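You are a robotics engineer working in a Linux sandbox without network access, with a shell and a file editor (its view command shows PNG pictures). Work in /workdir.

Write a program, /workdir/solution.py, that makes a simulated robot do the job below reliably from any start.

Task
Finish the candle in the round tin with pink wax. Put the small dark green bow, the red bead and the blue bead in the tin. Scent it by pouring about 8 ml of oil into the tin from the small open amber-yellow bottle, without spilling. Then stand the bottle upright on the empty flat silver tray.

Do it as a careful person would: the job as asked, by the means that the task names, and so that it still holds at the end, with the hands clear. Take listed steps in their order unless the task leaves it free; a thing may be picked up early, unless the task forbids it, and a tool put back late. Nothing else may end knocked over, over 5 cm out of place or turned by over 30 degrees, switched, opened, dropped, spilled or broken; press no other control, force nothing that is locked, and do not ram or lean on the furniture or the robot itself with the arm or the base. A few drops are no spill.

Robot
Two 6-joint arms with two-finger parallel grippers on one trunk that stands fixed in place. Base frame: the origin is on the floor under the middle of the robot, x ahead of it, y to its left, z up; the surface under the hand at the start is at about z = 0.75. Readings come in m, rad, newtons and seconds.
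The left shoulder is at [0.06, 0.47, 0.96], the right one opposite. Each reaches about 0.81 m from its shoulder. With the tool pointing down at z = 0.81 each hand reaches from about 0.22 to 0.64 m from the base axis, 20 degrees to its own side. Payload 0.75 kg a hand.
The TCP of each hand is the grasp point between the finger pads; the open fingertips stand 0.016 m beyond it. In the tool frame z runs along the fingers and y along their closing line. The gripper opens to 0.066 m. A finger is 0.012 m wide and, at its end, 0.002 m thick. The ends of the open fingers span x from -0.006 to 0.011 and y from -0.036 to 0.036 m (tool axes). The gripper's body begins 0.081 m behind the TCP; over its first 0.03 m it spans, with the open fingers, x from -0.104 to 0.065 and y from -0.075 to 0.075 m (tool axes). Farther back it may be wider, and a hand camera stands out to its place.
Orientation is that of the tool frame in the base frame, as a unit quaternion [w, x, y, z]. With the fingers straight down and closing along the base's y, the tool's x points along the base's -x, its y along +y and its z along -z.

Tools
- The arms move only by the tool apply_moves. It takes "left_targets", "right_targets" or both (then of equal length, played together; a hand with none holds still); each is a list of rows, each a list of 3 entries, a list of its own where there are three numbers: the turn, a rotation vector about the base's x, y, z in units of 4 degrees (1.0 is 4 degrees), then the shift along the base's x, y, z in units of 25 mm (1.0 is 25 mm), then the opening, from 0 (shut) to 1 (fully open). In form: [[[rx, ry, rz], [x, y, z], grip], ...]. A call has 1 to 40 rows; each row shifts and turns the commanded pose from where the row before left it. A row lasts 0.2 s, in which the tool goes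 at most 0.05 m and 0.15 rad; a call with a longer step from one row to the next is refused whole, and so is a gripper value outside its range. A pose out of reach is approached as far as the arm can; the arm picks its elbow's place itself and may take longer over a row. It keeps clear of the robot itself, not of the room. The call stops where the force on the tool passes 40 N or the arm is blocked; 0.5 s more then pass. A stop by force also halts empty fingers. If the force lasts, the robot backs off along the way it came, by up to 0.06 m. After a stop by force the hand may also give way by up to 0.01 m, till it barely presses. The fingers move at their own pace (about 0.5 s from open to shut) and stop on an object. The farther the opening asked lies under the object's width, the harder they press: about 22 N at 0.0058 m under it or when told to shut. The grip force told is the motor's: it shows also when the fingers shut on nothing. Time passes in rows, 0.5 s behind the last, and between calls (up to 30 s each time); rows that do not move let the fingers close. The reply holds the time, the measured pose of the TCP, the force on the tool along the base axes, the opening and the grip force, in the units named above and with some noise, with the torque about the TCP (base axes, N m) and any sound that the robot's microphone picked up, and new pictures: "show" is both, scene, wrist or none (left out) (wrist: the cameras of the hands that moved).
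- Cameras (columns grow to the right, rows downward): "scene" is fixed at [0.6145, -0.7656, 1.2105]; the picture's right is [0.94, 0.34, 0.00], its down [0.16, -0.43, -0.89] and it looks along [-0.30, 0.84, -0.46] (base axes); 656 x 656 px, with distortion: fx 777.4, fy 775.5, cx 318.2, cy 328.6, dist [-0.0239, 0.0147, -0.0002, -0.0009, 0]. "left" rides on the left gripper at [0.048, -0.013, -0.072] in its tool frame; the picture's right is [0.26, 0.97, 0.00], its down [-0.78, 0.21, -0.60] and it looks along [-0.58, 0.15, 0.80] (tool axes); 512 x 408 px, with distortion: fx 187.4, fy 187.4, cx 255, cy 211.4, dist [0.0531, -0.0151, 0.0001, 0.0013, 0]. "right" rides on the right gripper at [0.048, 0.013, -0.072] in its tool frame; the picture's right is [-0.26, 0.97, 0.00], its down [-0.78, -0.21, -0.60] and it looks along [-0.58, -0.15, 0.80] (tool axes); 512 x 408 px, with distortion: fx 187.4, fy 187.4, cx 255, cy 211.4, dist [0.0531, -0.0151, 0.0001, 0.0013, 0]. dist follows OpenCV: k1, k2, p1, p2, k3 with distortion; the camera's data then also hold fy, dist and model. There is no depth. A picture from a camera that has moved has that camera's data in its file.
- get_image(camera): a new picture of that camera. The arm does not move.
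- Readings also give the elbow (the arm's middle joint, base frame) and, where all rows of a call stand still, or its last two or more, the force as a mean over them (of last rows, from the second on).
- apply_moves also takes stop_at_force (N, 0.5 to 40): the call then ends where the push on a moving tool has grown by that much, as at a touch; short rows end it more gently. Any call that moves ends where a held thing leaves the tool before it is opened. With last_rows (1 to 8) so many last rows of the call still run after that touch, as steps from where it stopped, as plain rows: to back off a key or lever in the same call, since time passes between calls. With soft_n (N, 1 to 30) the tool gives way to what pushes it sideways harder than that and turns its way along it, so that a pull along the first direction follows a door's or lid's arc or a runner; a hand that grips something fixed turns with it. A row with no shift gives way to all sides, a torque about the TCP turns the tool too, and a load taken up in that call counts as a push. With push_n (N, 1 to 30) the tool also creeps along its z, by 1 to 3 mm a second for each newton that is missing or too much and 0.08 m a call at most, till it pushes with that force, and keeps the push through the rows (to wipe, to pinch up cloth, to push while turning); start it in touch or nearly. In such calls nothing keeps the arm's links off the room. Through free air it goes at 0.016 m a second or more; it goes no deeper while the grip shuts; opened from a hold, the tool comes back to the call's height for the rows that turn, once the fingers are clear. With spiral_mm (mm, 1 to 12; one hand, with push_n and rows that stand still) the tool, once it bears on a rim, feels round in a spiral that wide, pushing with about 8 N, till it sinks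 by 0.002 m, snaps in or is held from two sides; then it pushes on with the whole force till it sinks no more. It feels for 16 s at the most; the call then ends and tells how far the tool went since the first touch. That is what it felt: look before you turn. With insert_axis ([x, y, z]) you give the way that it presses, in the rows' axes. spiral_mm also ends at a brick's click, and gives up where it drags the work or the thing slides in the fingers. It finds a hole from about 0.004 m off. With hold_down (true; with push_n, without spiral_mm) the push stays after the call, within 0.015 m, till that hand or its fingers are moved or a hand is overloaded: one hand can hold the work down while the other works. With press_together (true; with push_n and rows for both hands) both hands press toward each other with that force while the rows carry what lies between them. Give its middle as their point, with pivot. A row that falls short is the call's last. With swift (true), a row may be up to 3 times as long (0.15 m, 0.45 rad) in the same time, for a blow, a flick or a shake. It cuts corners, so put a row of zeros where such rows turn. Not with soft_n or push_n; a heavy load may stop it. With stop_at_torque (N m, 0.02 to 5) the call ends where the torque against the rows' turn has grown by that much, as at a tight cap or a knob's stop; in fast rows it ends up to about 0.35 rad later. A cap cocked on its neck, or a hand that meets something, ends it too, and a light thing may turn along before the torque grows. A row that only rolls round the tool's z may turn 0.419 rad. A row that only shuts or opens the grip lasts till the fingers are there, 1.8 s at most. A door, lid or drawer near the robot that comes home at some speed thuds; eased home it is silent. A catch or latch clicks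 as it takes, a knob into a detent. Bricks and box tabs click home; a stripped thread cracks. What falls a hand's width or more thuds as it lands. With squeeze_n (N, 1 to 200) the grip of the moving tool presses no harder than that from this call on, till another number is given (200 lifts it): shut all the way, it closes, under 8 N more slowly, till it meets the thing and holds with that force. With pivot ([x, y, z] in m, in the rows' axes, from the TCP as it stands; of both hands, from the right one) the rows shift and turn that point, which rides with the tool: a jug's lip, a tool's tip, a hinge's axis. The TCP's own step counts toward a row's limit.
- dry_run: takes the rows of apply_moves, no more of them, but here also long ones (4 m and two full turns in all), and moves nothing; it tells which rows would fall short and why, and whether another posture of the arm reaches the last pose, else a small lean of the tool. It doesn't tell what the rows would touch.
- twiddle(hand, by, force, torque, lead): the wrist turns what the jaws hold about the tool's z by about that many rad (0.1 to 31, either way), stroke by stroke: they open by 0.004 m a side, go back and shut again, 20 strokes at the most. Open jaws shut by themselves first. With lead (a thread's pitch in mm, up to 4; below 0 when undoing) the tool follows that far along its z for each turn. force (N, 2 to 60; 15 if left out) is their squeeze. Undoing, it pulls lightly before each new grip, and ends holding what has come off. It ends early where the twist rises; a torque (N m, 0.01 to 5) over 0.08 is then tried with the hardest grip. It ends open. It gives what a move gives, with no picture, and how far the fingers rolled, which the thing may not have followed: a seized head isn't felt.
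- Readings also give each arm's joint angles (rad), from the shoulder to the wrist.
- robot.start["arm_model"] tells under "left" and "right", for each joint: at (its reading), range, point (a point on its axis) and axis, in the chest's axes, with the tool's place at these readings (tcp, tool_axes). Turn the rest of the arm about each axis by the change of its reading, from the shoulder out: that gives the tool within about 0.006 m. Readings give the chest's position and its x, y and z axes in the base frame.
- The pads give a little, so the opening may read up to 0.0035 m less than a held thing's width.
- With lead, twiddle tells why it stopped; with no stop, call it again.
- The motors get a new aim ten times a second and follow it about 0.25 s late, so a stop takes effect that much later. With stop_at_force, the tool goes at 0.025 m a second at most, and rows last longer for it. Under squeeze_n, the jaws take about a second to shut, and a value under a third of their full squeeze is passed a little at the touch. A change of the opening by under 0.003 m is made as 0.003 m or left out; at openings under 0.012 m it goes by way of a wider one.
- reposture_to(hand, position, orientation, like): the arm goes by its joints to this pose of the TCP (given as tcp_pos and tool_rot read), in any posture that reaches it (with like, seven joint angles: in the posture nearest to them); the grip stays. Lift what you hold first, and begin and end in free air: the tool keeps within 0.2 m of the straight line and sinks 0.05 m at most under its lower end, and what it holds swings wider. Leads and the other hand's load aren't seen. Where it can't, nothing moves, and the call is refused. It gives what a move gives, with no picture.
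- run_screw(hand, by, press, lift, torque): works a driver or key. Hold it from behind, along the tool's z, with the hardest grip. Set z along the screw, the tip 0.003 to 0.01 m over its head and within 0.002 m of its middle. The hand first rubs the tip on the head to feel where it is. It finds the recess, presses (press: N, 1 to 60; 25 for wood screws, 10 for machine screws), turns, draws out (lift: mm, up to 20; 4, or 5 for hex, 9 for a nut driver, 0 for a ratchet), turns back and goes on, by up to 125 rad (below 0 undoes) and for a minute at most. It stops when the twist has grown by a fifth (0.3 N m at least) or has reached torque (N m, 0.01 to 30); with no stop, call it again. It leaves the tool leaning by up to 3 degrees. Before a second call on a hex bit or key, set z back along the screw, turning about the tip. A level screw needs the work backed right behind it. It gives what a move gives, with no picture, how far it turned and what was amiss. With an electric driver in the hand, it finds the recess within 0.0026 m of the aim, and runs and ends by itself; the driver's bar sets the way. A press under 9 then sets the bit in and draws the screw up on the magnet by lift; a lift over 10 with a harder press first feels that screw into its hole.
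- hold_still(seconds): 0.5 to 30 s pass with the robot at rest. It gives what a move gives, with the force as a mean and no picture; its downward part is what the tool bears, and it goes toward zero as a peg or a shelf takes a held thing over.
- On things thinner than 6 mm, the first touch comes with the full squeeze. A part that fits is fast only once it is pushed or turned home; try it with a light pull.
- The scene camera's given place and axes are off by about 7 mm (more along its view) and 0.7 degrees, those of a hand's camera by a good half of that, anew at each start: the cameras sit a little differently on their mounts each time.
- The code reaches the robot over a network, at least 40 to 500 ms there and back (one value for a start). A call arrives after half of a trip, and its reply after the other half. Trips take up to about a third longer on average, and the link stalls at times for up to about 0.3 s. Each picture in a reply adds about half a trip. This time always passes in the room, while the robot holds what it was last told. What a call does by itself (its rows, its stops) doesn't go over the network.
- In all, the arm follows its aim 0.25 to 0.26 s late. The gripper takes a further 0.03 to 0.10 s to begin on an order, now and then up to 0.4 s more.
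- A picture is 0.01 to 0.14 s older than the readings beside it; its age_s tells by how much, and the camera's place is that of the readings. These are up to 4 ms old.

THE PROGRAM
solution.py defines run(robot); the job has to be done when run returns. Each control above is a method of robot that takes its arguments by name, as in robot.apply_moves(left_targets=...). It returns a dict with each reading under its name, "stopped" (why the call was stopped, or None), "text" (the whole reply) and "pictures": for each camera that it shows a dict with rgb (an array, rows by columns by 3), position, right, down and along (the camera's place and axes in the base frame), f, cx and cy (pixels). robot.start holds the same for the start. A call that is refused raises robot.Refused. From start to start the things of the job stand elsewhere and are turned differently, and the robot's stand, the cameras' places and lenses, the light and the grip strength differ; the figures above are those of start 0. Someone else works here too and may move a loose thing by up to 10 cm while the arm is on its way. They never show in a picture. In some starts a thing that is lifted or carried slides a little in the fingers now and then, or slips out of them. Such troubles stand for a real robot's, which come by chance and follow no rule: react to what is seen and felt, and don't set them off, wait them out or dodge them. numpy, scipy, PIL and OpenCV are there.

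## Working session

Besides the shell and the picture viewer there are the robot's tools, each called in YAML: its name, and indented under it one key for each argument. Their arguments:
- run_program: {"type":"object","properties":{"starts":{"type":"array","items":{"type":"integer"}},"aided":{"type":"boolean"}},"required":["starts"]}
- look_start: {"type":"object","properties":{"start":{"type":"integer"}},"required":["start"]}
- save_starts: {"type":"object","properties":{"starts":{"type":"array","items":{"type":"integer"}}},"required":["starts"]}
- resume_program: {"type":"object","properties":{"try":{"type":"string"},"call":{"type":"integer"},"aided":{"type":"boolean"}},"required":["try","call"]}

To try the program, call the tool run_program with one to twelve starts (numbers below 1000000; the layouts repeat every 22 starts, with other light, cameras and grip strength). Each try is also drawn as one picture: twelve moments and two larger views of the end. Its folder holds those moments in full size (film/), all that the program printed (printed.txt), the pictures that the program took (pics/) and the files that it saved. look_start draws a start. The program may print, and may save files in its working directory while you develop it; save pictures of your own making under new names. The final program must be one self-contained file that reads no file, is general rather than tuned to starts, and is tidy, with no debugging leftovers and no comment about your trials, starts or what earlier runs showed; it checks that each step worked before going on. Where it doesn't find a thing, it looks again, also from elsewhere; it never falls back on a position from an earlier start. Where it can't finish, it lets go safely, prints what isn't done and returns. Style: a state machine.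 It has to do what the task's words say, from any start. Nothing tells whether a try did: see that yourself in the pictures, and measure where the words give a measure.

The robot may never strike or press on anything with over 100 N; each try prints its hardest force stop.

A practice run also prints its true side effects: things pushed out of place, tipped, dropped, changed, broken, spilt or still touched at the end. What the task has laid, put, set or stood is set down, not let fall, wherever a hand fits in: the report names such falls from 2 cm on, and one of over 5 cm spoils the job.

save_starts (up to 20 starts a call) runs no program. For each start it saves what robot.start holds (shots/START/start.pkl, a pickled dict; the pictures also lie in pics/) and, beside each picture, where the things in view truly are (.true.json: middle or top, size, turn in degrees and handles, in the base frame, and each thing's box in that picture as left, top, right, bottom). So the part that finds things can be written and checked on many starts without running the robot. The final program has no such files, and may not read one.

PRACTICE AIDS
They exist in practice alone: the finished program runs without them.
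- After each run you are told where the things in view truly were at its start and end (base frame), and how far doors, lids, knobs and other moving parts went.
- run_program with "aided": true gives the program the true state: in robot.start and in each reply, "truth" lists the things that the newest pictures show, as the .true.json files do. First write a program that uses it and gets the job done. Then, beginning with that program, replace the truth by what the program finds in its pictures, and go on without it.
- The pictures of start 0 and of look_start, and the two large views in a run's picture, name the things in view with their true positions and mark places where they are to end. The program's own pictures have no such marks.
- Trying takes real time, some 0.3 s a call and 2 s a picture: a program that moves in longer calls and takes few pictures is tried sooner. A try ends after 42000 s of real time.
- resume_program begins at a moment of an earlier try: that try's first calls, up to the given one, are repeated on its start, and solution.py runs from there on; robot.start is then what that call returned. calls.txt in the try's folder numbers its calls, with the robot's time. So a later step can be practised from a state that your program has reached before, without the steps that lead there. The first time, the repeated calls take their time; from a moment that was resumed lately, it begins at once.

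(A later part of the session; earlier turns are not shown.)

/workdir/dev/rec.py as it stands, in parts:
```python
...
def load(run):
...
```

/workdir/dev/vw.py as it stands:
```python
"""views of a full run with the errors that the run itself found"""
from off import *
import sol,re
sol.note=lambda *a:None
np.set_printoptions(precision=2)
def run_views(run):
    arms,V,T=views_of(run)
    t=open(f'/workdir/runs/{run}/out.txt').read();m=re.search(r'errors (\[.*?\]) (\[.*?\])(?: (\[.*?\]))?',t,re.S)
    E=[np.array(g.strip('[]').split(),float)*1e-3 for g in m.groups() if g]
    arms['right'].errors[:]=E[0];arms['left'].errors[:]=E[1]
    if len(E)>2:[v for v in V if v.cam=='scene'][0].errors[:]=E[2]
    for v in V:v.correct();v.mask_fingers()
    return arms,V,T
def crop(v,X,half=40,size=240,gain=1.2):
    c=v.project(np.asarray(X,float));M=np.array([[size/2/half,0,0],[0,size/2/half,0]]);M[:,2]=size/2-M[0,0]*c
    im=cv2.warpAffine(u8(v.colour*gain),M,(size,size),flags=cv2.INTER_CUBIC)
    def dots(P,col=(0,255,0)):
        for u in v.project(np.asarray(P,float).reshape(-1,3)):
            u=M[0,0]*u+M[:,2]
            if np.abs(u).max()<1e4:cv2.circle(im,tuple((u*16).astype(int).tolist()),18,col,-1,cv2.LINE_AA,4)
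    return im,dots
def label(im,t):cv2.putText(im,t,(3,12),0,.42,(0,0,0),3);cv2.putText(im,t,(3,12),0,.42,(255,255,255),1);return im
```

```bash
cd /workdir && cat src/b_arm.py; grep -n -A32 "^def plan_drop" src/i_plan.py; grep -n -E "^(NIP|TRINKET|WAX|TIN_|CARRY|FULL_OP)" src/*.py
```

```text
# ---------------------------------------------------------------------------------------------
# Arms

UPPER_ARM, FOREARM, HAND = np.array([0.0596, 0.0, 0.3]), 0.3, 0.1997
JOINT_LOW = np.array([-2.9, -1.5, 0.8, -2.9, 0.22, -2.9])      # clear of stops and singular postures
JOINT_HIGH = np.array([2.9, 1.18, 2.95, 2.9, 2.1, 2.9])
RESERVE = np.array([0.1, 0.03, 0.15, 0.1, 0.08, 0.1])           # what short moves may use beyond that
SLACK = np.array([2.5, 18, 9, 5, 5, 7]) * 1e-3                  # how far a joint trails its aim
FULL_OPENING = 0.066
FRICTION = 8.0                                                  # the most newtons that a free descent reads as a push


class Arm:
    """One arm. A posture is six true joint angles; `errors` holds what the readings lack."""

    def __init__(self, robot, side):
        self.robot, self.side = robot, side
        self.mirror = 1 if side == "right" else -1
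        self.errors = np.zeros(15)      # joint offsets, shift of the shoulder, turn and shift of the camera
        self.mount = np.zeros(3)        # that last shift as the fingertips show it
        self.opening = FULL_OPENING
        self.read(robot.start)
        place, axes = self.pose
        if length(turn_of(axes @ tool_axes(0, 0).T)) < 0.03:
            axes = tool_axes(0, 0)      # it has been told to point straight down and only sags
        self.aim, self.play = self.solve(place, axes), np.zeros(6)

    def joints_in(self, reply):
        m = self.mirror
        return np.array(reply[self.side + "_joint angles"])[[0, 1, 3, 4, 5, 6]] * [m, 1, 1, m, 1, m]

    def read(self, reply):
        self.reading = self.joints_in(reply)
        self.width = reply[self.side + "_gripper_width"]
        self.push = reply[self.side + "_ft_force"][2]

    @property
    def shoulder(self):
        return np.array([0.06, -0.47 * self.mirror, 0.96]) + self.errors[6:9]

    @property
    def posture(self):
        return self.reading + self.errors[:6]

    @property
    def pose(self):
        return self.forward(self.posture)

    def links(self, q):
        """Elbow, wrist and tool axes of postures."""
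        axes = rot(2, q[..., 0]) @ rot(1, q[..., 1])
        elbow = self.shoulder + axes @ UPPER_ARM
        axes = axes @ rot(1, q[..., 2])
        wrist = elbow + FOREARM * axes[..., 2]
        return elbow, wrist, axes @ rot(2, q[..., 3]) @ rot(1, q[..., 4]) @ rot(2, q[..., 5])

    def forward(self, q):
        _, wrist, axes = self.links(q)
        return wrist + HAND * axes[..., 2], axes

    def solve(self, place, axes):
        """Postures for tool poses, within the joints' ranges or not."""
        x, y, z = np.moveaxis(place - HAND * axes[..., 2] - self.shoulder, -1, 0)
        upper, kink = length(UPPER_ARM), math.atan2(UPPER_ARM[0], UPPER_ARM[2])
        cosine = (x * x + y * y + z * z - upper ** 2 - FOREARM ** 2) / (2 * upper * FOREARM)
        bend = np.arccos(np.clip(cosine, -1, 1))
        waist = np.arctan2(y, x)
        pitch = np.arctan2(np.hypot(x, y), z) - np.arctan2(FOREARM * np.sin(bend), upper + FOREARM * np.cos(bend))
        w = np.swapaxes(rot(2, waist) @ rot(1, pitch + bend), -1, -2) @ axes
        return np.stack([waist, pitch - kink, bend + kink, np.arctan2(w[..., 1, 2], w[..., 0, 2]),
                         np.arccos(np.clip(w[..., 2, 2], -1, 1)), np.arctan2(w[..., 2, 1], -w[..., 2, 0])], -1)

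    def inverse(self, place, axes, reserve=0.0):
        """Postures for tool poses; NaN where there is none."""
        q = self.solve(place, axes)
        return np.where(((q > JOINT_LOW - reserve) & (q < JOINT_HIGH + reserve)).all(-1, keepdims=True), q, np.nan)

    def way(self, start, goal):
        """Postures between two: with the tool on a straight line where it can be, else with the joints."""
        places, axes = self.forward(np.array([start, goal]))
        swing = turn_of(axes[1] @ axes[0].T)
        share = np.linspace(0, 1, 3 + int(max(length(places[1] - places[0]) / 0.01, np.abs(goal - start).max() / 0.06)))[1:-1, None]
        between = self.inverse(places[0] + share * (places[1] - places[0]), turn(share * swing) @ axes[0])
        path = np.vstack([start, between, goal])
        return path if np.abs(np.diff(path, axis=0)).max() < 0.25 else np.linspace(start, goal, len(path))

    def posture_at(self, place, axes):
        posture = self.inverse(place, axes, RESERVE)
        if np.isnan(posture).any():
            raise Trouble(f"the {self.side} arm does not reach there")
        return posture

    def slide(self, place, axes, speed=0.06):
        """Move straight to a pose near by."""
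        self.follow(self.way(self.posture, self.posture_at(place, axes)), speed)

    def follow(self, path, speed=0.15, spin=0.45, **options):
        """Move through postures, leading each joint by its slack."""
        steps = np.maximum(length(np.diff(self.forward(path)[0], axis=0)) / speed,
                           np.abs(np.diff(path, axis=0)).sum(1) / 2 / spin)
        steps = np.maximum(steps, np.abs(np.diff(path, axis=0)).max(1) / spin)
        clock = np.r_[0, np.cumsum(steps + 1e-9)]
        times = np.linspace(0, clock[-1], 2 + int(clock[-1] / 0.2))
        postures = np.stack([np.interp(times, clock, joint) for joint in path.T], -1)
        sag, lead, aims = self.aim - self.play - self.posture, self.play, []
        for before, after in zip(postures, postures[1:]):
            lead = np.clip(lead + SLACK * (after - before) / 0.001, -SLACK, SLACK)
            aims.append(after + sag + lead)
        self.send(aims, **options)

    def settle(self, place, axes, within=0.0015, tries=4):
        """Close in on a pose near by; returns the distance left."""
        for _ in range(tries):
            now, now_axes = self.pose
            goal = self.inverse(place, now_axes if length(turn_of(axes @ now_axes.T)) < 0.02 else axes, RESERVE)
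            if length(place - now) < within or np.isnan(goal).any():
                break
            gap = goal - self.posture
            worth = np.abs(gap) > np.array([1, 1, 1.5, 4, 3, 6]) * 1e-3
            self.send([self.aim + np.where(worth, 0.85 * gap + np.sign(gap) * SLACK - self.play, -self.play / 2)])
        return length(place - self.pose[0])

    def touch(self, place, axes):
        """Lower the tool to a pose where it meets something, and take the push off again; returns the height of that."""
        sag = self.aim - self.play - self.posture
        self.slide(place - 0.002 * UP, axes, 0.025)
        for _ in range(2):
            if self.push < FRICTION and self.pose[0][2] > place[2] + 0.001:
                self.settle(place - 0.002 * UP, axes, tries=1)
        height = self.pose[0][2]
        self.send([self.posture + sag - self.play / 2])
        self.play = np.clip(self.aim - sag - self.posture, -SLACK, SLACK)
        return height

    def roll(self, angle, spin):
        """Turn the last joint alone."""
        self.send(self.aim + np.outer(np.linspace(0, angle, 2 + int(abs(angle) / spin / 0.2))[1:], np.eye(6)[5]))

    def wait(self, seconds):
        self.send([self.aim] * round(seconds / 0.2))

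    def grip(self, opening, **options):
        self.opening = opening
        self.send([self.aim] * 4, **options)

    def send(self, aims, **options):
        """Give the motors these aims, a row each."""
        aims = np.vstack([self.aim, aims])
        places, axes = self.forward(aims)
        turns = turn_of(axes[1:] @ np.swapaxes(axes[:-1], 1, 2))
        rows = []
        for swing, shift in zip(turns, np.diff(places, axis=0)):
            parts = 1 + int(max(length(swing) / 0.145, length(shift) / 0.048))
            rows += [[(np.degrees(swing) / 4 / parts).tolist(), (shift / 0.025 / parts).tolist(),
                      self.opening / FULL_OPENING]] * parts
        before = self.reading
        for first in range(0, len(rows), 40):
            reply = self.robot.apply_moves(**{self.side + "_targets": rows[first:first + 40]}, **options)
            self.read(reply)
            if reply["stopped"]:
                self.aim, self.play = self.reading.copy(), np.zeros(6)
                raise Trouble(f"the {self.side} arm stopped: {reply['stopped']}")
        moved = self.reading - before
        self.play = np.clip(self.play + aims[-1] - self.aim - moved, -SLACK, SLACK)
        self.play = np.where(np.abs(moved) > 0.015, np.sign(aims[-1] - aims[max(-4, -len(aims))]) * SLACK, self.play)
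        self.aim = aims[-1]


97:def plan_drop(room, arm, name):
98-    """A plan to let a trinket go just over the wax, beside the wick and away from those that lie there.
99-
100-    The bow goes in crosswise, since it is too long to fit between the wick and the wall."""
101-    headings, leans, bearings = combine(HEADINGS[::2], TRINKET_LEANS, np.radians((-90, 90) if name == BOW else range(0, 360, 45)))
102-    offsets, axes = DROP_RADIUS * level(headings + bearings), tool_axes(headings, leans)
103-    gaps = [length((offsets - offset)[:, :2]) - KINDS[other].radius for other, offset in room.in_tin.items()]
104-    liking = np.min(gaps + [np.full(len(offsets), 0.015)], axis=0) / 0.02 - 0.75 - 0.4 * leans ** 2
105-    poses = shifted(nipping([*room.places[TIN][:2], DROP_HEIGHT] + offsets, axes), axes, CARRY, withdrawal(name, axes))
106-    return best_plan(room, arm, poses, trinket_shell(name), (name, BENCH, TIN_INSIDE), liking)
107-
108-
109-def plan_stand(room, arm, hold):
110-    """A plan to stand the bottle on the tray, well inside its rim."""
111-    x, y = combine(np.linspace(-1, 1, 7), np.linspace(-1, 1, 3))
112-    offsets = np.c_[np.c_[x, y] * (TRAY_HALF - 0.04), 0 * x] @ rot(2, room.headings[TRAY]).T
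113-    return plan_set(room, arm, BOTTLE, hold, [*room.places[TRAY][:2], TRAY_FLOOR] + offsets, -0.15 * (x ** 2 + y ** 2), (TRAY,))
114-
115-
116-def plan_pour(room, arm, hold, tilt):
117-    """A plan for the upright bottle beside the tin, such that a roll to that tilt brings its lip over the wax."""
118-    axes, plans = hold.standing(HEADINGS)[0], []
119-    for way in (1, -1):
120-        lip, onward = hold.lip(axes @ rot(2, way * hold.roll_for(tilt)))
121-        places = (room.places[TIN] - 0.001 * onward - lip) * [1, 1, 0] + (TABLE - (axes @ hold.foot)[:, 2:]) * UP + CARRY
122-        rolled = axes[:, None] @ rot(2, way * np.linspace(0, hold.roll_for(math.radians(102)), 7))
123-        plans.append(best_plan(room, arm, (np.stack([places] * 7, 1), rolled), hold.shell(), (BOTTLE, TIN_INSIDE)))
124-        plans[-1].way = way
125-    return max(plans, key=lambda plan: plan.score)
126-
127-
src/b_arm.py:9:FULL_OPENING = 0.066
src/f_large.py:9:TIN_RADIUS, TIN_HEIGHT, WAX_RADIUS, WAX_LEVEL = 0.028, 0.026, 0.0255, TABLE + 0.014
src/i_plan.py:4:TRINKETS = (BOW, RED_BEAD, BLUE_BEAD)
src/i_plan.py:6:TRINKET_LEANS = np.radians([0, 10, 20, 30, 40])
src/i_plan.py:7:TRINKET_OPENING = 0.038
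src/i_plan.py:8:NIP = np.array([0.004, 0, 0.011])       # where in the tool frame a trinket is held
src/i_plan.py:9:CARRY = 0.045 * UP                      # things are carried low, just over the tin
src/i_plan.py:10:NIP_SHORT = 0.002                       # the hand hangs lower than it reads, so a trinket is this much nearer than it looks
```

```bash
cd /workdir && grep -n DROP_HEIGHT src/*.py | head -3; for r in 043_start131 044_start131 045_start127 046_start127 047_start127 048_start127 049_start127 050_start127 051_start127 052_start131 053_start131 055_start141 056_start144 057_start141 058_start141 059_start144 060_start144 061_start141; do echo "== $r"; head -12 runs/$r/printed.txt | cut -c1-200; done; awk '$3!="s" || 1' runs/063_start153/calls.txt | sed -n 40,112p | tr '\n' ';'; ls runs/063_start153/pics | grep png | sed -n 50,62p | tr '\n' ' '
```

```text
src/i_plan.py:11:DROP_HEIGHT = WAX_LEVEL + 0.011         # of the fingertips as they let a trinket go: just clear of the wick
src/i_plan.py:105:    poses = shifted(nipping([*room.places[TIN][:2], DROP_HEIGHT] + offsets, axes), axes, CARRY, withdrawal(name, axes))
== 043_start131
{'right_tcp_pos': [0.4865, -0.098, 0.7892], 'right_tool_rot': [0.066, -0.486, 0.87, 0.037], 'right_ft_force': [6.1, 4.4, 2.4], 'right_ft_torque': [-0.3, 0.21, 0.09], 'right_gripper_width': 0.0117, 'ri
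before t None tcp None w None F None g None
   tin [0.496, -0.1, 0.763] 0
    green resin bow [-10.   5.  26.] 10 61.0
    red glass bead [-77.  97.   7.] 0 165.0
    blue glass bead [  75. -147.    7.] 0 -138.0
before t None tcp None w None F None g None
   tin [0.496, -0.1, 0.763] 0
    green resin bow [-10.   5.  26.] 10 61.0
    red glass bead [-77.  97.   7.] 0 165.0
    blue glass bead [  75. -147.    7.] 0 -138.0
t: 112.4
== 044_start131
before None None [0.496, -0.1, 0.763] -43.0 0 green [-10   5  26] 10 61.0 blue  [  75 -147    7] 0 -138.0
before None None [0.496, -0.1, 0.763] -43.0 0 green [-10   5  26] 10 61.0 blue  [  75 -147    7] 0 -138.0
open 112.0 0.0177 [0.496, -0.1, 0.763] -42.0 0 green [ 8 11 10] 127 130.0 blue  [  75 -147    7] 0 -138.0
look None None [0.496, -0.1, 0.763] -42.0 0 green [ 8 11 10] 127 130.0 blue  [  75 -147    7] 0 -138.0
look None None [0.496, -0.1, 0.763] -42.0 0 green [ 8 11 10] 127 130.0 blue  [  75 -147    7] 0 -138.0
look None None [0.496, -0.1, 0.763] -42.0 0 green [ 8 11 10] 127 130.0 blue  [  75 -147    7] 0 -138.0
look None None [0.496, -0.1, 0.763] -42.0 0 green [ 8 11 10] 127 130.0 blue  [  75 -147    7] 0 -138.0
look None None [0.496, -0.1, 0.763] -42.0 0 green [ 8 11 10] 127 130.0 blue  [  75 -147    7] 0 -138.0
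look None None [0.496, -0.1, 0.763] -42.0 0 green [ 8 11 10] 127 130.0 blue  [  75 -147    7] 0 -138.0
look None None [0.496, -0.1, 0.763] -42.0 0 green [ 8 11 10] 127 130.0 blue  [  75 -147    7] 0 -138.0
look None None [0.496, -0.1, 0.763] -42.0 0 green [ 8 11 10] 127 130.0 blue  [  75 -147    7] 0 -138.0
still 114.0 0.0177 [0.496, -0.1, 0.763] -42.0 0 green [ 8 11 10] 127 130.0 blue  [  75 -147    7] 0 -138.0
== 045_start127
before None None [0.584, -0.19, 0.763] -13.0 0 blue  [10 -1 32] 20 -170.0
before None None [0.584, -0.19, 0.763] -13.0 0 blue  [10 -1 32] 20 -170.0
open 269.1 0.0184 [0.584, -0.19, 0.763] -12.0 0 blue  [ 75 130   7] 114 136.0
look None None [0.584, -0.19, 0.763] -12.0 0 green [-13   0   7] 0 90.0 blue  [ 64 131   7] 105 35.0
look None None [0.584, -0.19, 0.763] -12.0 0 green [-13   0   7] 0 90.0 blue  [ 47 134   7] 57 71.0
look None None [0.584, -0.19, 0.763] -12.0 0 green [-13   0   7] 0 90.0 blue  [ 33 136   7] 114 139.0
look None None [0.584, -0.19, 0.763] -12.0 0 green [-13   0   7] 0 90.0 blue  [ 10 141   7] 65 8.0
look None None [0.584, -0.19, 0.763] -12.0 0 green [-13   0   7] 0 90.0 blue  [  4 143   7] 68 53.0
look None None [0.584, -0.19, 0.763] -12.0 0 green [-13   0   7] 0 90.0 blue  [  5 142   7] 72 29.0
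look None None [0.584, -0.19, 0.763] -12.0 0 green [-13   0   7] 0 90.0 blue  [  6 142   7] 72 18.0
look None None [0.584, -0.19, 0.763] -12.0 0 green [-13   0   7] 0 90.0 blue  [  6 142   7] 71 23.0
still 271.8 0.0184 [0.584, -0.19, 0.763] -12.0 0 green [-13   0   7] 0 90.0 blue  [  6 142   7] 71 23.0
== 046_start127
before None None None [0.584, -0.19, 0.763] -13.0 blue  [10 -1 32] 20 -170.0
mv [0, 0, 0] 0.0000 {'squeeze_n': 6} 269.0 0.0127 7.8 [0.584, -0.19, 0.763] -13.0 blue  [10 -1 32] 20 -170.0
mv [0, 0, 0] 0.0000 {'squeeze_n': 2} 270.4 0.013 3.7 [0.584, -0.19, 0.763] -13.0 blue  [11  0 32] 21 -170.0
mv [0, 0, 0] 0.0000 {'squeeze_n': 1} 271.9 0.0132 3.4 [0.584, -0.19, 0.763] -13.0 blue  [11  0 32] 21 -170.0
mv [0, 0, 0] 0.0184 {} 273.2 0.0181 0.0 [0.584, -0.19, 0.763] -12.0 blue  [10  0 11] 32 -168.0
== 047_start127
before None None None [0.584, -0.19, 0.763] -13.0 blue  [10 -1 32] 20 -170.0
mv [0, 0, 0] 0.0000 {} 269.0 0.0124 15.8 [0.584, -0.19, 0.763] -13.0 blue  [10 -1 33] 20 -170.0
mv [0, 0, 0] 0.0000 {} 270.4 0.0124 15.5 [0.584, -0.19, 0.763] -13.0 blue  [10 -1 33] 20 -170.0
mv [0, 0, 0] 0.0000 {} 271.9 0.0124 15.5 [0.584, -0.19, 0.763] -13.0 blue  [11 -1 33] 20 -170.0
mv [0, 0, 0] 0.0184 {} 272.9 0.0184 0.0 [0.584, -0.19, 0.763] -12.0 blue  [110   5   7] 147 -35.0
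== 048_start127
before None None None [0.584, -0.19, 0.763] -13.0 blue  [10 -1 32] 20 -170.0
mv [1.5, 1.5, 0] 0.0000 {} 268.6 0.0124 15.1 [0.584, -0.19, 0.763] -13.0 blue  [12  0 33] 20 -170.0
mv [0, 0, 0] 0.0184 {} 269.6 0.0184 0.1 [0.584, -0.19, 0.763] -12.0 blue  [52 19  8] 52 -127.0
== 049_start127
before None None None [0.584, -0.19, 0.763] -13.0 blue  [10 -1 32] 20 -170.0
mv [0, 0, 0] 0.0000 {'squeeze_n': 2} 269.0 0.0132 4.3 [0.584, -0.19, 0.763] -13.0 blue  [11  0 32] 21 -170.0
mv [0, 0, 0] 0.0184 {} 270.6 0.0181 0.0 [0.584, -0.19, 0.763] -12.0 blue  [10 -1 11] 30 -170.0
mv [0, 0, 30] 0.0380 {} 272.1 0.0381 0.1 [0.584, -0.19, 0.763] -13.0 blue  [10 -1 11] 30 -171.0
== 050_start127
before None None None [0.584, -0.19, 0.763] -13.0 blue  [10 -1 32] 20 -170.0
mv [1.5, 1.5, 0] 0.0000 {} 268.6 0.0124 15.1 [0.584, -0.19, 0.763] -13.0 blue  [12  0 33] 20 -170.0
mv [0, 0, 0] 0.0000 {'squeeze_n': 2} 270.1 0.0132 4.0 [0.584, -0.19, 0.763] -13.0 blue  [13  0 33] 20 -170.0
mv [0, 0, 0] 0.0184 {} 271.5 0.0181 0.1 [0.584, -0.19, 0.763] -12.0 blue  [15 -2 11] 109 164.0
== 051_start127
before None None None [0.584, -0.19, 0.763] -13.0 blue  [10 -1 32] 20 -170.0
mv [0, 0, 0] 0.0000 {'squeeze_n': 7} 269.0 0.0127 7.8 [0.584, -0.19, 0.763] -13.0 blue  [10 -1 32] 20 -170.0
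mv [0, 0, 0] 0.0184 {} 270.6 0.0189 0.0 [0.584, -0.189, 0.763] -13.0 blue  [ 9 -2 11] 30 -169.0
== 052_start131
before None None None [0.496, -0.1, 0.763] -43.0 green [-10   5  26] 10 61.0
mv [0, 0, 0] 0.0000 {'squeeze_n': 2} 111.8 0.0123 3.0 [0.496, -0.1, 0.763] -43.0 green [-10   5  26] 10 61.0
mv [0, 0, 0] 0.0177 {} 113.8 0.0171 0.1 [0.496, -0.1, 0.763] -43.0 green [-9  5  6] 0 60.0
mv [0, 0, 45] 0.0177 {} 115.2 0.0171 0.0 [0.491, -0.1, 0.763] -38.0 green [-9  5  6] 0 66.0
== 053_start131
before None None None [0.496, -0.1, 0.763] -43.0 green [-10   5  26] 10 61.0
mv [0, 0, 0] 0.0000 {'squeeze_n': 2} 111.8 0.0123 3.0 [0.496, -0.1, 0.763] -43.0 green [-10   5  26] 10 61.0
mv [0, 0, 0] 0.0177 {} 113.8 0.0171 0.1 [0.496, -0.1, 0.763] -43.0 green [-9  5  6] 0 60.0
mv [0, 0, 45] 0.0177 {} 115.2 0.0171 0.0 [0.491, -0.1, 0.763] -38.0 green [-9  5  6] 0 66.0
mv [0, 0, 0] 0.0660 {} 117.9 0.066 0.1 [0.491, -0.1, 0.763] -38.0 green [-9  5  6] 0 66.0
mv [0, 0, 0] 0.0380 {} 120.7 0.039 0.1 [0.491, -0.1, 0.763] -38.0 green [-9  5  6] 0 66.0
mv [0, 0, 20] 0.0660 {} 122.1 0.066 0.1 [0.491, -0.1, 0.763] -38.0 green [-9  5  6] 0 66.0
mv [0, 0, 20] 0.0380 {} 123.8 0.042 0.0 [0.491, -0.1, 0.763] -38.0 green [-9  5  6] 0 66.0
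mv [0, 0, 0] 0.0000 {'squeeze_n': 15} 126.2 0.0 13.6 [0.491, -0.1, 0.763] -38.0 green [-9  5  6] 0 66.0
== 055_start141
before None None None [0.435, -0.156, 0.763] 81.0 green [-11   2  25] 10 -122.0
[0.4265, -0.1516, 0.7901] [-0.011, -0.504, 0.864, 0.012]
mv [0, 0, 0] 0.0000 {'squeeze_n': 2} 120.7 0.0119 13.0 [0.435, -0.156, 0.763] 81.0 green [-11   3  26] 10 -121.0
mv [0, 0, 0] 0.0179 {} 122.8 0.0177 0.1 [0.435, -0.156, 0.763] 81.0 green [-11   2   7] 1 -122.0
mv [0, 0, 0] 0.0179 {} 124.7 0.0177 0.1 [0.435, -0.156, 0.763] 81.0 green [-11   2   7] 1 -122.0
mv [0, 0, 45] 0.0179 {} 126.3 0.0177 0.1 [0.435, -0.156, 0.763] 81.0 green [-11   2   7] 1 -122.0
== 056_start144
before None None None [0.574, -0.16, 0.763] -108.0 green [-8  7 24] 10 59.0
[0.565, -0.158, 0.7868] [0.12, -0.492, 0.858, 0.086]
mv [0, 0, 0] 0.0000 {'squeeze_n': 2} 140.3 0.0122 2.4 [0.574, -0.16, 0.763] -108.0 green [-10   6  20] 10 60.0
mv [0, 0, 0] 0.0176 {} 144.3 0.0174 0.2 [0.573, -0.16, 0.764] -107.0 green [-10   6   7] 2 62.0
mv [0, 0, 0] 0.0176 {} 146.7 0.0174 0.2 [0.573, -0.16, 0.763] -107.0 green [-10   7   7] 0 62.0
mv [0, 0, 45] 0.0176 {} 148.7 0.0174 0.1 [0.567, -0.159, 0.763] -103.0 green [-11   6   6] 0 66.0
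== 057_start141
before None None None [0.435, -0.156, 0.763] 81.0 green [-11   2  26] 10 -121.0
start 120.4 0.0119 12.5 [0.435, -0.156, 0.763] 81.0 green [-11   2  26] 10 -121.0
[0.4274, -0.1508, 0.791] [-2.8, -1.1, -8.2] None
== 058_start141
before None None None [0.435, -0.156, 0.763] 81.0 green [-141  -73    2] 0 -91.0
start 122.1 0.0177 0.1 [0.435, -0.156, 0.763] 81.0 green [-141  -73    2] 0 -91.0
[0.4278, -0.1506, 0.7917] [1.4, 2.5, -7.5] None
== 059_start144
before None None None [0.574, -0.16, 0.763] -108.0 green [-7  8 22] 10 60.0
start 139.7 0.0122 3.0 [0.574, -0.16, 0.763] -108.0 green [-7  8 23] 10 60.0
[0.5652, -0.1578, 0.7847] [-3.0, -1.2, 3.5] None
== 060_start144
before None None None [0.574, -0.161, 0.763] -108.0 green [-45  31   2] 0 140.0
start 141.6 0.0174 0.0 [0.574, -0.161, 0.763] -108.0 green [-45  31   2] 0 140.0
[0.5647, -0.1581, 0.7839] [-6.6, -3.1, 2.7] None
== 061_start141
before None None None [0.435, -0.156, 0.763] 81.0 green [-11   2  26] 10 -121.0
start 120.4 0.0119 12.5 [0.435, -0.156, 0.763] 81.0 green [-11   2  26] 10 -121.0
mv [0, 0, 0] 0.0000 {'squeeze_n': 2} 122.3 0.0119 13.1 [0.435, -0.156, 0.763] 81.0 green [-10   3  26] 10 -121.0
mv [0, 0, 0] 0.0000 {'squeeze_n': 1} 123.8 0.0119 12.5 [0.435, -0.156, 0.763] 81.0 green [-10   3  27] 10 -121.0
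mv [0, 0, 0] 0.0000 {'squeeze_n': 5} 125.4 0.0119 12.9 [0.435, -0.156, 0.763] 81.0 green [-9  3 28] 10 -121.0
mv [0, 0, 0] 0.0079 {} 127.3 0.0119 12.9 [0.435, -0.156, 0.763] 81.0 green [-9  3 28] 10 -121.0
mv [0, 0, 0] 0.0109 {} 129.3 0.0119 13.0 [0.435, -0.156, 0.763] 81.0 green [-9  3 28] 10 -121.0
mv [0, 0, 0] 0.0139 {} 131.3 0.015 0.1 [0.435, -0.156, 0.763] 81.0 green [-10   3   7] 1 -122.0
40 82.6 s get_image;41 92.8 s get_image;42 98.3 s apply_moves;43 98.5 s get_image;44 98.9 s get_image;45 100.5 s apply_moves;46 102.0 s apply_moves;47 104.0 s apply_moves;48 108.5 s apply_moves;49 112.9 s apply_moves;50 113.1 s get_image;51 115.0 s apply_moves;52 115.2 s get_image;53 118.5 s apply_moves;54 118.7 s get_image;55 121.2 s apply_moves;56 121.4 s get_image;57 124.5 s apply_moves;58 124.7 s get_image;59 128.2 s apply_moves;60 128.4 s get_image;61 134.5 s apply_moves;62 134.8 s get_image;63 139.5 s apply_moves;64 139.8 s get_image;65 145.8 s apply_moves;66 150.4 s apply_moves;67 150.6 s get_image;68 153.5 s apply_moves;69 153.7 s get_image;70 156.4 s apply_moves;71 156.6 s get_image;72 159.8 s apply_moves;73 160.1 s get_image;74 163.2 s apply_moves;75 163.4 s get_image;76 167.3 s apply_moves;77 167.6 s get_image;78 169.8 s apply_moves;79 170.1 s get_image;80 175.3 s apply_moves;81 175.6 s get_image;82 180.8 s apply_moves;83 181.1 s get_image;84 184.3 s apply_moves;85 184.6 s get_image;86 189.8 s apply_moves;87 190.1 s get_image;88 195.7 s get_image;89 202.7 s apply_moves;90 202.9 s get_image;91 204.5 s apply_moves;92 204.7 s get_image;93 206.0 s apply_moves;94 206.2 s get_image;95 207.5 s apply_moves;96 208.4 s apply_moves;97 211.4 s apply_moves;98 212.9 s apply_moves;99 213.2 s get_image;100 218.6 s apply_moves;101 218.8 s get_image;102 220.1 s apply_moves;103 221.1 s apply_moves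;104 222.2 s apply_moves;105 223.2 s apply_moves;106 224.7 s apply_moves;107 226.9 s apply_moves;108 228.4 s apply_moves;109 231.0 s apply_moves;110 231.2 s get_image;111 237.5 s apply_moves;112 241.8 s apply_moves;124_right.png 134_right.png 138_left.png 140_left.png 142_left.png 145_left.png 147_left.png 149_left.png 152_left.png 154_left.png 158_right.png 160_right.png 162_right.png 
```

```bash
cd /workdir && diff dev/cand_039.py dev/cand_041.py | cut -c1-220 | head -90; echo; grep -n -E "DROP_HEIGHT =|DROP_RADIUS =|squeeze_n|open_hand\(self.arm.width|^NIP" dev/fallback_021.py dev/fallback_029.py dev/cand_039.py dev/cand_041.py dev/cand_054.py | cut -c1-200; echo; cat dev/relstat.py | head -40; echo; cat dev/droploop.py; ls runs | cut -c1-3 | uniq -c | tr '\n' ' '
```

```text
935c935,936
<     way: int = 0        # of the roll that pours
---
>     way: int = 0                # of the roll that pours
>     lifts: tuple = (CARRY,)     # the shifts, from that pose, by which a thing is taken up
975a977,987
> def plan_grasp(room, arm, foot):
>     """A plan to take the bottle and lift it, or to draw it out the way the hand came where something hangs over it."""
>     axes, offsets = PLAIN_HOLD.standing(np.radians(np.arange(-180, 180, 5)))
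>     back, shell, ease = withdrawal(BOTTLE, axes), hand_shell(FULL_OPENING), 0.01 * UP
>     lifting = best_plan(room, arm, shifted(foot + offsets, axes, CARRY, back / 2, back), shell, (BOTTLE,))
>     drawing = best_plan(room, arm, shifted(foot + offsets, axes, ease, back / 2, back),
>                         np.vstack([shell, PLAIN_HOLD.shell()]), (BOTTLE, BENCH), -0.2)
>     drawing.lifts = (ease, withdrawal(BOTTLE, drawing.axes))
>     return max(lifting, drawing, key=lambda plan: plan.score)
> 
> 
978,980c990
<         axes, offsets = PLAIN_HOLD.standing(np.radians(np.arange(-180, 180, 5)))
<         poses = shifted(foot + offsets, axes, CARRY, withdrawal(name, axes) / 2, withdrawal(name, axes))
<         return best_plan(room, arm, poses, hand_shell(FULL_OPENING), (name,))
---
>         return plan_grasp(room, arm, foot)
1035c1045
< DOSE, DOSE_SLACK, MOST_OIL = 8.0, 0.6, 30.0
---
> DOSE, DOSE_SLACK, MOST_OIL = 8.0, 0.8, 30.0
1060c1070
<         self.axes = None                    # the tool's axes for taking that
---
>         self.taking = None                  # the plan for taking that
1167c1177
<         left = math.inf
---
>         left, poured_with = math.inf, self.hold
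1184c1194,1195
<             left = min(self.left, kept_at(self.hold.tilt(self.tilted) - self.tilt_error))
---
>             tilt = max(hold.tilt(self.tilted) for hold in (poured_with, self.hold))
>             left = min(self.left, kept_at(tilt - self.tilt_error))
1225c1236,1237
<         self.arm.slide(place + CARRY, axes)
---
>         for lift in self.taking.lifts:
>             self.arm.slide(place + lift, axes)
1322c1334
<             self.axes, self.arm.opening = plan.axes, FULL_OPENING if name == BOTTLE else TRINKET_OPENING
---
>             self.taking, self.arm.opening = plan, FULL_OPENING if name == BOTTLE else TRINKET_OPENING
1330c1342
<         name, axes = self.target, self.axes
---
>         name, axes = self.target, self.taking.axes
1345c1357
<         axes, foot = self.axes, self.room.places[BOTTLE]
---
>         axes, foot = self.taking.axes, self.room.places[BOTTLE]

dev/fallback_021.py:911:NIP = np.array([0.004, 0, 0.011])       # where in the tool frame a trinket is held
dev/fallback_021.py:1195:        self.arm.grip(0, squeeze_n=25 if self.target == BOTTLE else 15)
dev/fallback_021.py:1355:        self.open_hand(self.arm.width + 0.007)
dev/fallback_029.py:911:NIP = np.array([0.004, 0, 0.011])       # where in the tool frame a trinket is held
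dev/fallback_029.py:913:DROP_HEIGHT = WAX_LEVEL + 0.008         # of the fingertips as they let a trinket go
dev/fallback_029.py:1206:        self.arm.grip(0, squeeze_n=25 if self.target == BOTTLE else 15)
dev/fallback_029.py:1368:        self.open_hand(self.arm.width + 0.006)
dev/cand_039.py:922:NIP = np.array([0.004, 0, 0.011])       # where in the tool frame a trinket is held
dev/cand_039.py:924:NIP_SHORT = 0.002                       # the hand hangs lower than it reads, so a trinket is this much nearer than it looks
dev/cand_039.py:925:DROP_HEIGHT = WAX_LEVEL + 0.011         # of the fingertips as they let a trinket go: just clear of the wick
dev/cand_039.py:926:DROP_RADIUS = 0.0112                    # midway between the wick and the tin's wall
dev/cand_039.py:1220:        self.arm.grip(0, squeeze_n=25 if self.target == BOTTLE else 15)
dev/cand_039.py:1384:        self.open_hand(self.arm.width + 0.006)
dev/cand_041.py:922:NIP = np.array([0.004, 0, 0.011])       # where in the tool frame a trinket is held
dev/cand_041.py:924:NIP_SHORT = 0.002                       # the hand hangs lower than it reads, so a trinket is this much nearer than it looks
dev/cand_041.py:925:DROP_HEIGHT = WAX_LEVEL + 0.011         # of the fingertips as they let a trinket go: just clear of the wick
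dev/cand_041.py:926:DROP_RADIUS = 0.0112                    # midway between the wick and the tin's wall
dev/cand_041.py:1231:        self.arm.grip(0, squeeze_n=25 if self.target == BOTTLE else 15)
dev/cand_041.py:1396:        self.open_hand(self.arm.width + 0.006)
dev/cand_054.py:922:NIP = np.array([0.004, 0, 0.011])       # where in the tool frame a trinket is held
dev/cand_054.py:924:NIP_SHORT = 0.002                       # the hand hangs lower than it reads, so a trinket is this much nearer than it looks
dev/cand_054.py:925:DROP_HEIGHT = WAX_LEVEL + 0.011         # of the fingertips as they let a trinket go: just clear of the wick
dev/cand_054.py:926:DROP_RADIUS = 0.0112                    # midway between the wick and the tin's wall
dev/cand_054.py:1231:        self.arm.grip(0, squeeze_n=25 if self.target == BOTTLE else 15)
dev/cand_054.py:1242:            self.arm.grip(0, squeeze_n=2)       # ease off first: a light thing springs out of a firm grip
dev/cand_054.py:1398:        self.open_hand(self.arm.width + 0.006)

"""true place of trinkets at release, against the tin and against the fingers"""
from vw import *
import sys
def loadlite(run):
    o=[];f=open(f'/workdir/runs/{run}/log.pkl','rb')
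    while True:
        try:e=pickle.load(f)
        except Exception:break
        if not isinstance(e,dict):return []
        e['r']['pictures']=list(e['r']['pictures']);o.append(e)
    return o
for d in sorted(glob.glob('/workdir/runs/%s_*'%sys.argv[1])):
    if not os.path.exists(d+'/log.pkl'):continue
    run=os.path.basename(d);L=loadlite(run)
    for name in (BOW,RED_BEAD,BLUE_BEAD):
        idx=[i for i,e in enumerate(L) if e['tag']=='drop:'+name]
        op=[i for i in idx if L[i]['name']=='apply_moves' and max(L[i]['r']['left_grasp_force'],L[i]['r']['right_grasp_force'])<3]
        if not op:continue
        i=op[0];e=[e for e in L[:i] if e['name']=='apply_moves'][-1];r=e['r'];side='left' if r['left_grasp_force']>3 else 'right'
        def rel(e):
            t={t['name']:t for t in e['r'].get('truth') or []}
            b,n=t.get(TN[name]),t.get(TN[TIN])
            if not(b and n):return None
            return (np.array(b['centre'])-[*n['centre'][:2],.75])*1e3
        o,o2=rel(e),rel(L[i])
        if o is None:continue
        q=r[side+'_tool_rot'];R=Rotation.from_quat([*q[1:],q[0]]).as_matrix()
        y=unit(R[:,1]*[1,1,0]);x=np.cross(y,[0,0,-1])
        print(run,name[:4],side[0],'lean %2d'%np.degrees(math.acos(-R[2,2])),'x %5.1f y %5.1f r %4.1f z %4.1f'%(o@x,o@y,length(o[:2]),o[2]),'-> r %.0f'%length(o2[:2]) if o2 is not None else '')

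"""dev only: drop the bow into the tin again and again"""
import sol,math,numpy as np
from sol import *
def patch(job,N=60,pick=None,name=BOW,extra=0.007):
    rng=np.random.default_rng(int(abs(job.arms[0].reading.sum())*1e4))
    TN={BOW:'green resin bow',RED_BEAD:'red glass bead',BLUE_BEAD:'blue glass bead'}
    def tr(n):
        for _ in range(2):
            t={t['name']:t for t in job.robot.last['truth']}
            if n in t:return t[n]
            job.robot.get_image(camera='scene' if _ else job.arm.side)
        t={t['name']:t for t in job.robot.last['truth']}
        return t.get(n)
    def rel():
        b,n=tr(TN[name]),tr('candle tin')
        if not b:return 'lost',1e9
        o=(np.array(b['centre'])-[*n['centre'][:2],.75])*1e3
        return 'r %4.1f z %4.1f tilt %3d rad %3d'%(length(o[:2]),o[2],b['tilt'],abs((b['yaw']-np.degrees(math.atan2(o[1],o[0]))+90)%180-90)),length(o[:2])
    def poses(heads,leans,foot):
        arm=job.arm;h,l=combine(heads,leans);ax=tool_axes(h,l);pl=nipping(foot,ax)
        q=arm.inverse(pl,ax);q2=arm.inverse(pl+.05*UP,ax)
        cost=np.abs(q-arm.posture).max(-1)*.2+l+0*q2.sum(-1)
        if np.isnan(cost).all():return None
        i=np.nanargmin(cost);return pl[i],ax[i]
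    def loop():
        arm,room=job.arm,job.room
        off=room.places[TIN]-[*tr('candle tin')['centre'][:2],TABLE]
        n=0;miss=0
        while n<N and miss<12:
            try:
                if not job.holding:
                    b=tr(TN[name]);c=np.array(b['centre']);tin=np.array(tr('candle tin')['centre']);room.places[TIN]=np.r_[tin[:2],TABLE]+off
                    inside=length((c-tin)[:2])<.025
                    foot=np.r_[c[:2],TABLE+.0045*inside]+off
                    yaw=math.radians(b['yaw'])+rng.normal(0,.1+.1*miss)
                    pa=poses([yaw,yaw+math.pi],np.radians([0,10,20,30]),foot)
                    if pa is None:miss+=1;continue
                    pl,ax=pa;arm.opening=.02 if inside else .038
                    arm.slide(arm.pose[0]*[1,1,0]+.81*UP,arm.pose[1],.1)
                    arm.follow(arm.way(arm.posture,arm.posture_at(pl+.04*UP,ax)),.15,.7)
                    arm.settle(pl+.04*UP,ax,.002);arm.slide(pl+.01*UP,ax);arm.settle(pl+.01*UP,ax,.002,2);arm.touch(pl,ax)
                    arm.grip(0,squeeze_n=15);arm.slide(pl+.04*UP,ax)
                    if arm.width<.003 or tr(TN[name])['centre'][2]<.775:
                        miss+=1;sol.note('miss',arm.width,rel());arm.grip(.02);continue
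                    job.holding=True
                miss=0
                tin=np.array(tr('candle tin')['centre']);room.places[TIN]=np.r_[tin[:2],TABLE]+off
                r,ang,z=pick(rng)
                y=arm.pose[1][:,1];h=math.atan2(y[1],y[0])-math.pi/2
                lean0=math.acos(min(1,-arm.pose[1][2,2]))
                spot=np.r_[room.places[TIN][:2],WAX_LEVEL+z]+r*level(h+ang)
                pa=poses([h],[rng.choice(np.radians([0,10,20,20,30,40]))],spot) or poses([h],np.radians([0,10,20,30,40]),spot)
                pl,ax=pa
                arm.follow(arm.way(arm.posture,arm.posture_at(pl+.02*UP,ax)),.1);arm.settle(pl+.02*UP,ax,.002)
                arm.slide(pl,ax);arm.settle(pl,ax,.003)
                a,w=rel(),arm.width;job.open_hand(arm.width+extra);b=rel();arm.slide(pl+.045*UP,ax);c=rel()
                n+=1
                sol.note('DROP',n,'plan %.0f %4.0f w %.1f'%(r*1e3,np.degrees(ang),w*1e3),'|',a[0],'|',b[0],'|',c[0],'| tin moved %.0f'%(length((np.array(tr('candle tin')['centre'])-tin))*1e3),'FLUNG' if c[1]>25 else '')
                if c[1]>1e8:break
            except Trouble as e:
                sol.note('TROUBLE',e);miss+=1;job.make_safe()
        return None
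    job.drop=loop
      1 003       2 004       1 005       1 006       1 007      12 008       2 009       2 010       1 011       2 012       6 013       1 014       8 015       1 016       8 017      12 018       8 019      12 020      12 021       2 022       1 023       1 024       2 025       1 026       1 027      12 028      12 029       1 030       1 031       8 032       1 033       1 034       1 035       1 036       1 037       6 038      12 039       3 040      12 041       1 042       1 043       1 044       1 045       1 046       1 047       1 048       1 049       1 050       1 051       1 052       1 053      12 054       1 055       1 056       1 057       1 058       1 059       1 060       1 061       8 062       4 063 
```

```bash
cd /workdir/dev && cat relall.py; echo ----; cat kickloop.py | head -70; echo ----; python3 - <<'E'
import pickle
d=pickle.load(open('relall.pkl','rb'));print(type(d),len(d));print(d[0])
E
```

```text
from vw import *
import sys
def loadlite(run):
    o=[];f=open(f'/workdir/runs/{run}/log.pkl','rb')
    while True:
        try:e=pickle.load(f)
        except Exception:break
        if not isinstance(e,dict):return []
        e['r']['pictures']=list(e['r']['pictures']);o.append(e)
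    return o
out=[]
for d in sorted(glob.glob('/workdir/runs/0*')):
    if not os.path.exists(d+'/log.pkl'):continue
    run=os.path.basename(d);L=loadlite(run)
    M=[e for e in L if e['name']=='apply_moves']
    for a,b in zip(M,M[1:]):
        if not b['tag'].startswith('drop:'):continue
        name=b['tag'][5:];r,r2=a['r'],b['r']
        for side in('left','right'):
            if r[side+'_grasp_force']>3 and r2[side+'_grasp_force']<3 and r2[side+'_gripper_width']>r[side+'_gripper_width']+.002:
                def rel(r):
                    t={t['name']:t for t in r.get('truth') or []}
                    b,n=t.get(TN[name]),t.get(TN[TIN])
                    return None if not(b and n) else (np.array(b['centre'])-[*n['centre'][:2],.75])*1e3
                o,o2=rel(r),rel(r2)
                if o is None:continue
                q=r[side+'_tool_rot'];R=Rotation.from_quat([*q[1:],q[0]]).as_matrix()
                y=unit(R[:,1]*[1,1,0]);x=np.cross(y,[0,0,-1])
                out.append(dict(run=run,name=name,lean=np.degrees(math.acos(-R[2,2])),x=o@x,y=o@y,z=o[2],w=r[side+'_gripper_width']*1e3,w2=r2[side+'_gripper_width']*1e3,f=r[side+'_grasp_force'],dt=r2['t']-r['t'],r2=None if o2 is None else length(o2[:2]),z2=None if o2 is None else o2[2],kw={k:v for k,v in b.get('k',b.get('kw',{})).items() if 'targets' not in k}))
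pickle.dump(out,open('relall.pkl','wb'))
import collections
for b in sorted({o['run'][:3] for o in out}):
    S=[o for o in out if o['run'][:3]==b]
    print(b,len(S),'thrown',sum(o['r2'] is not None and o['r2']>25 for o in S),'unknown',sum(o['r2'] is None for o in S),'z %.1f..%.1f'%(min(o['z'] for o in S),max(o['z'] for o in S)),'dw %.1f'%np.mean([o['w2']-o['w'] for o in S]),'f %.1f'%np.mean([o['f'] for o in S]),'dt %.2f'%np.mean([o['dt'] for o in S]),'r %.1f'%np.mean([np.hypot(o['x'],o['y']) for o in S]))
----
"""dev only: let the bow go over the bare bench again and again, in several ways"""
import sol,math,numpy as np
from sol import *
WAYS={'A':(15,None,.006),'B':(19,1,.006),'C':(5,None,.006),'D':(19,1,.0032),'E':(15,None,.0032)}
def patch(job,N=70,ways=WAYS,name='green resin bow'):
    rng=np.random.default_rng(int(abs(job.arms[0].reading.sum())*1e4))
    def tr():
        for cam in (None,job.arm.side,'scene'):
            if cam:job.robot.get_image(camera=cam)
            t={t['name']:t for t in job.robot.last.get('truth') or []}
            if name in t:return t[name]
    def poses(heads,leans,foot):
        arm=job.arm;h,l=combine(heads,leans);ax=tool_axes(h,l);pl=nipping(foot,ax)
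        q=arm.inverse(pl,ax);q2=arm.inverse(pl+.05*UP,ax)
        cost=np.abs(q-arm.posture).max(-1)*.5+rng.uniform(0,.1,len(h))+0*q2.sum(-1)
        if np.isnan(cost).all():return None
        i=np.nanargmin(cost);return pl[i],ax[i]
    def loop():
        arm=job.arm;p,R=arm.pose;c=np.array(tr()['centre'])
        off=(p+R@NIP-c)*[1,1,0];home=np.r_[c[:2],TABLE]+off
        arm.slide(p-.027*UP,R);job.holding=False;arm.grip(.026,squeeze_n=15)
        keys=list(ways);n=miss=0
        while n<N and miss<8:
            try:
                key=keys[n%len(keys)];force,ease,extra=ways[key]
                b=tr()
                if not b:break
                foot=np.r_[b['centre'][:2],TABLE]+off+rng.normal(0,.001,3)*[1,1,0]
                yaw=math.radians(b['yaw'])+rng.normal(0,.1)
                pa=poses([yaw,yaw+math.pi],np.radians([0,10,20,30]),foot)
                if pa is None or b['centre'][2]>.756:break
                pl,ax=pa;arm.opening=.03;far=length(foot-home)>.025
                if far:
                    arm.slide(arm.pose[0]*[1,1,0]+.83*UP,arm.pose[1],.1)
                    arm.follow(arm.way(arm.posture,arm.posture_at(pl+.06*UP,ax)),.15,.7)
                arm.follow(arm.way(arm.posture,arm.posture_at(pl+.012*UP,ax)),.1,.7)
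                arm.settle(pl+.01*UP,ax,.002,2);arm.touch(pl,ax)
                arm.grip(0,squeeze_n=force);w0=arm.width
                arm.slide(pl+(.06 if far else .017)*UP,ax)
                if arm.width<.003 or tr()['centre'][2]<.757:
                    miss+=1;sol.note('MISS',key,w0,arm.width);arm.grip(.03,squeeze_n=15);continue
                miss=0
                if far:
                    y=ax[:,1];pa=poses([math.atan2(y[1],y[0])-math.pi/2],np.radians([0,10,20,30]),home)
                    if pa:
                        pl,ax=pa;arm.follow(arm.way(arm.posture,arm.posture_at(pl+.06*UP,ax)),.1);arm.slide(pl+.017*UP,ax)
                w=arm.width
                if ease:arm.grip(0,squeeze_n=ease)
                a=tr();f=job.robot.last.get(arm.side+'_grasp_force');w2=arm.width
                arm.grip((w2 if extra<.004 else w)+extra);b=tr();n+=1
                d=length((np.array(b['centre'])-a['centre'])[:2])*1e3 if b else 999
                sol.note('DROP',key,'%.1f'%d,'w0 %.1f w %.1f %.1f %.1f'%(w0*1e3,w*1e3,w2*1e3,arm.width*1e3),'f',f,'z %.0f %.0f'%(a['centre'][2]*1e3-750,b['centre'][2]*1e3-750 if b else 0),'tilt',a['tilt'],b and b['tilt'])
                if b and b['centre'][2]>.757:arm.grip(.03,squeeze_n=15)
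            except Trouble as e:
                sol.note('TROUBLE',e);miss+=1
        return None
    job.deliver=loop
----
<class 'list'> 199
{'run': '010_start44', 'name': 'green bow', 'lean': np.float64(16.95093810935637), 'x': np.float64(-9.055262465203898), 'y': np.float64(0.04713476535789249), 'z': np.float64(21.000000000000018), 'w': 16.0, 'w2': 24.0, 'f': 12.8, 'dt': 1.5999999999999943, 'r2': np.float64(10.049875621120899), 'z2': np.float64(9.000000000000007), 'kw': {}}
```

```bash
cd /workdir/dev && python3 - <<'E'
import pickle,collections,numpy as np
d=pickle.load(open('relall.pkl','rb'))
for b in sorted({o['run'][:3] for o in d}):
    S=[o for o in d if o['run'][:3]==b]
    print(b,len(S),'thrown',sum(o['r2'] is not None and o['r2']>25 for o in S),'unknown',sum(o['r2'] is None for o in S),'z %.1f..%.1f'%(min(o['z'] for o in S),max(o['z'] for o in S)),'r %.1f'%np.mean([np.hypot(o['x'],o['y']) for o in S]))
for o in d:
    if o['r2'] is None or o['r2']>22: print({k:(round(float(v),1) if isinstance(v,(float,np.floating)) else v) for k,v in o.items()})
E
cd /workdir; grep -l -E "not seen in the tin|FLUNG" runs/*/printed.txt runs/*/out.txt 2>/dev/null | tr '\n' ' '; echo; grep -h FLUNG runs/*/out.txt | head; for f in runs/03[0-8]*/out.txt; do n=$(grep -c DROP $f); [ $n -gt 0 ] && echo $f $n; done; grep -h DROP runs/03[0-8]*/out.txt | head -30
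```

```text
010 6 thrown 0 unknown 0 z 18.0..25.0 r 9.3
012 6 thrown 0 unknown 0 z 17.0..25.0 r 11.1
013 18 thrown 0 unknown 0 z 19.0..30.0 r 9.9
015 25 thrown 1 unknown 0 z 20.0..29.0 r 5.7
017 24 thrown 0 unknown 0 z 22.0..30.0 r 8.9
019 22 thrown 0 unknown 0 z 20.0..28.0 r 9.6
020 34 thrown 0 unknown 0 z 20.0..31.0 r 8.7
022 2 thrown 0 unknown 0 z 22.0..24.0 r 9.7
028 37 thrown 1 unknown 0 z 20.0..29.0 r 9.0
032 25 thrown 2 unknown 0 z 18.0..30.0 r 11.3
{'run': '015_start53', 'name': 'green bow', 'lean': 19.1, 'x': -3.0, 'y': 1.0, 'z': 20.0, 'w': 11.6, 'w2': 18.6, 'f': 14.2, 'dt': 2.0, 'r2': 118.1, 'z2': 2.0, 'kw': {}}
{'run': '028_start97', 'name': 'red bead', 'lean': 8.8, 'x': -7.0, 'y': -0.1, 'z': 28.0, 'w': 12.4, 'w2': 18.4, 'f': 15.7, 'dt': 2.0, 'r2': 139.5, 'z2': 7.0, 'kw': {}}
{'run': '032_start101', 'name': 'green bow', 'lean': 4.9, 'x': 3.6, 'y': 8.3, 'z': 18.0, 'w': 11.8, 'w2': 17.8, 'f': 14.9, 'dt': 1.7, 'r2': 126.6, 'z2': 2.0, 'kw': {}}
{'run': '032_start114', 'name': 'green bow', 'lean': 28.9, 'x': 0.5, 'y': -10.8, 'z': 20.0, 'w': 11.7, 'w2': 17.7, 'f': 13.9, 'dt': 1.7, 'r2': 192.2, 'z2': 2.0, 'kw': {}}
runs/015_start53/printed.txt runs/019_start61/printed.txt runs/020_start66/printed.txt runs/020_start67/printed.txt runs/021_start78/printed.txt runs/021_start81/printed.txt runs/021_start83/printed.txt runs/021_start87/printed.txt runs/028_start97/printed.txt runs/029_start110/printed.txt runs/041_start127/printed.txt runs/015_start53/out.txt runs/019_start61/out.txt runs/020_start66/out.txt runs/020_start67/out.txt runs/028_start97/out.txt 
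```

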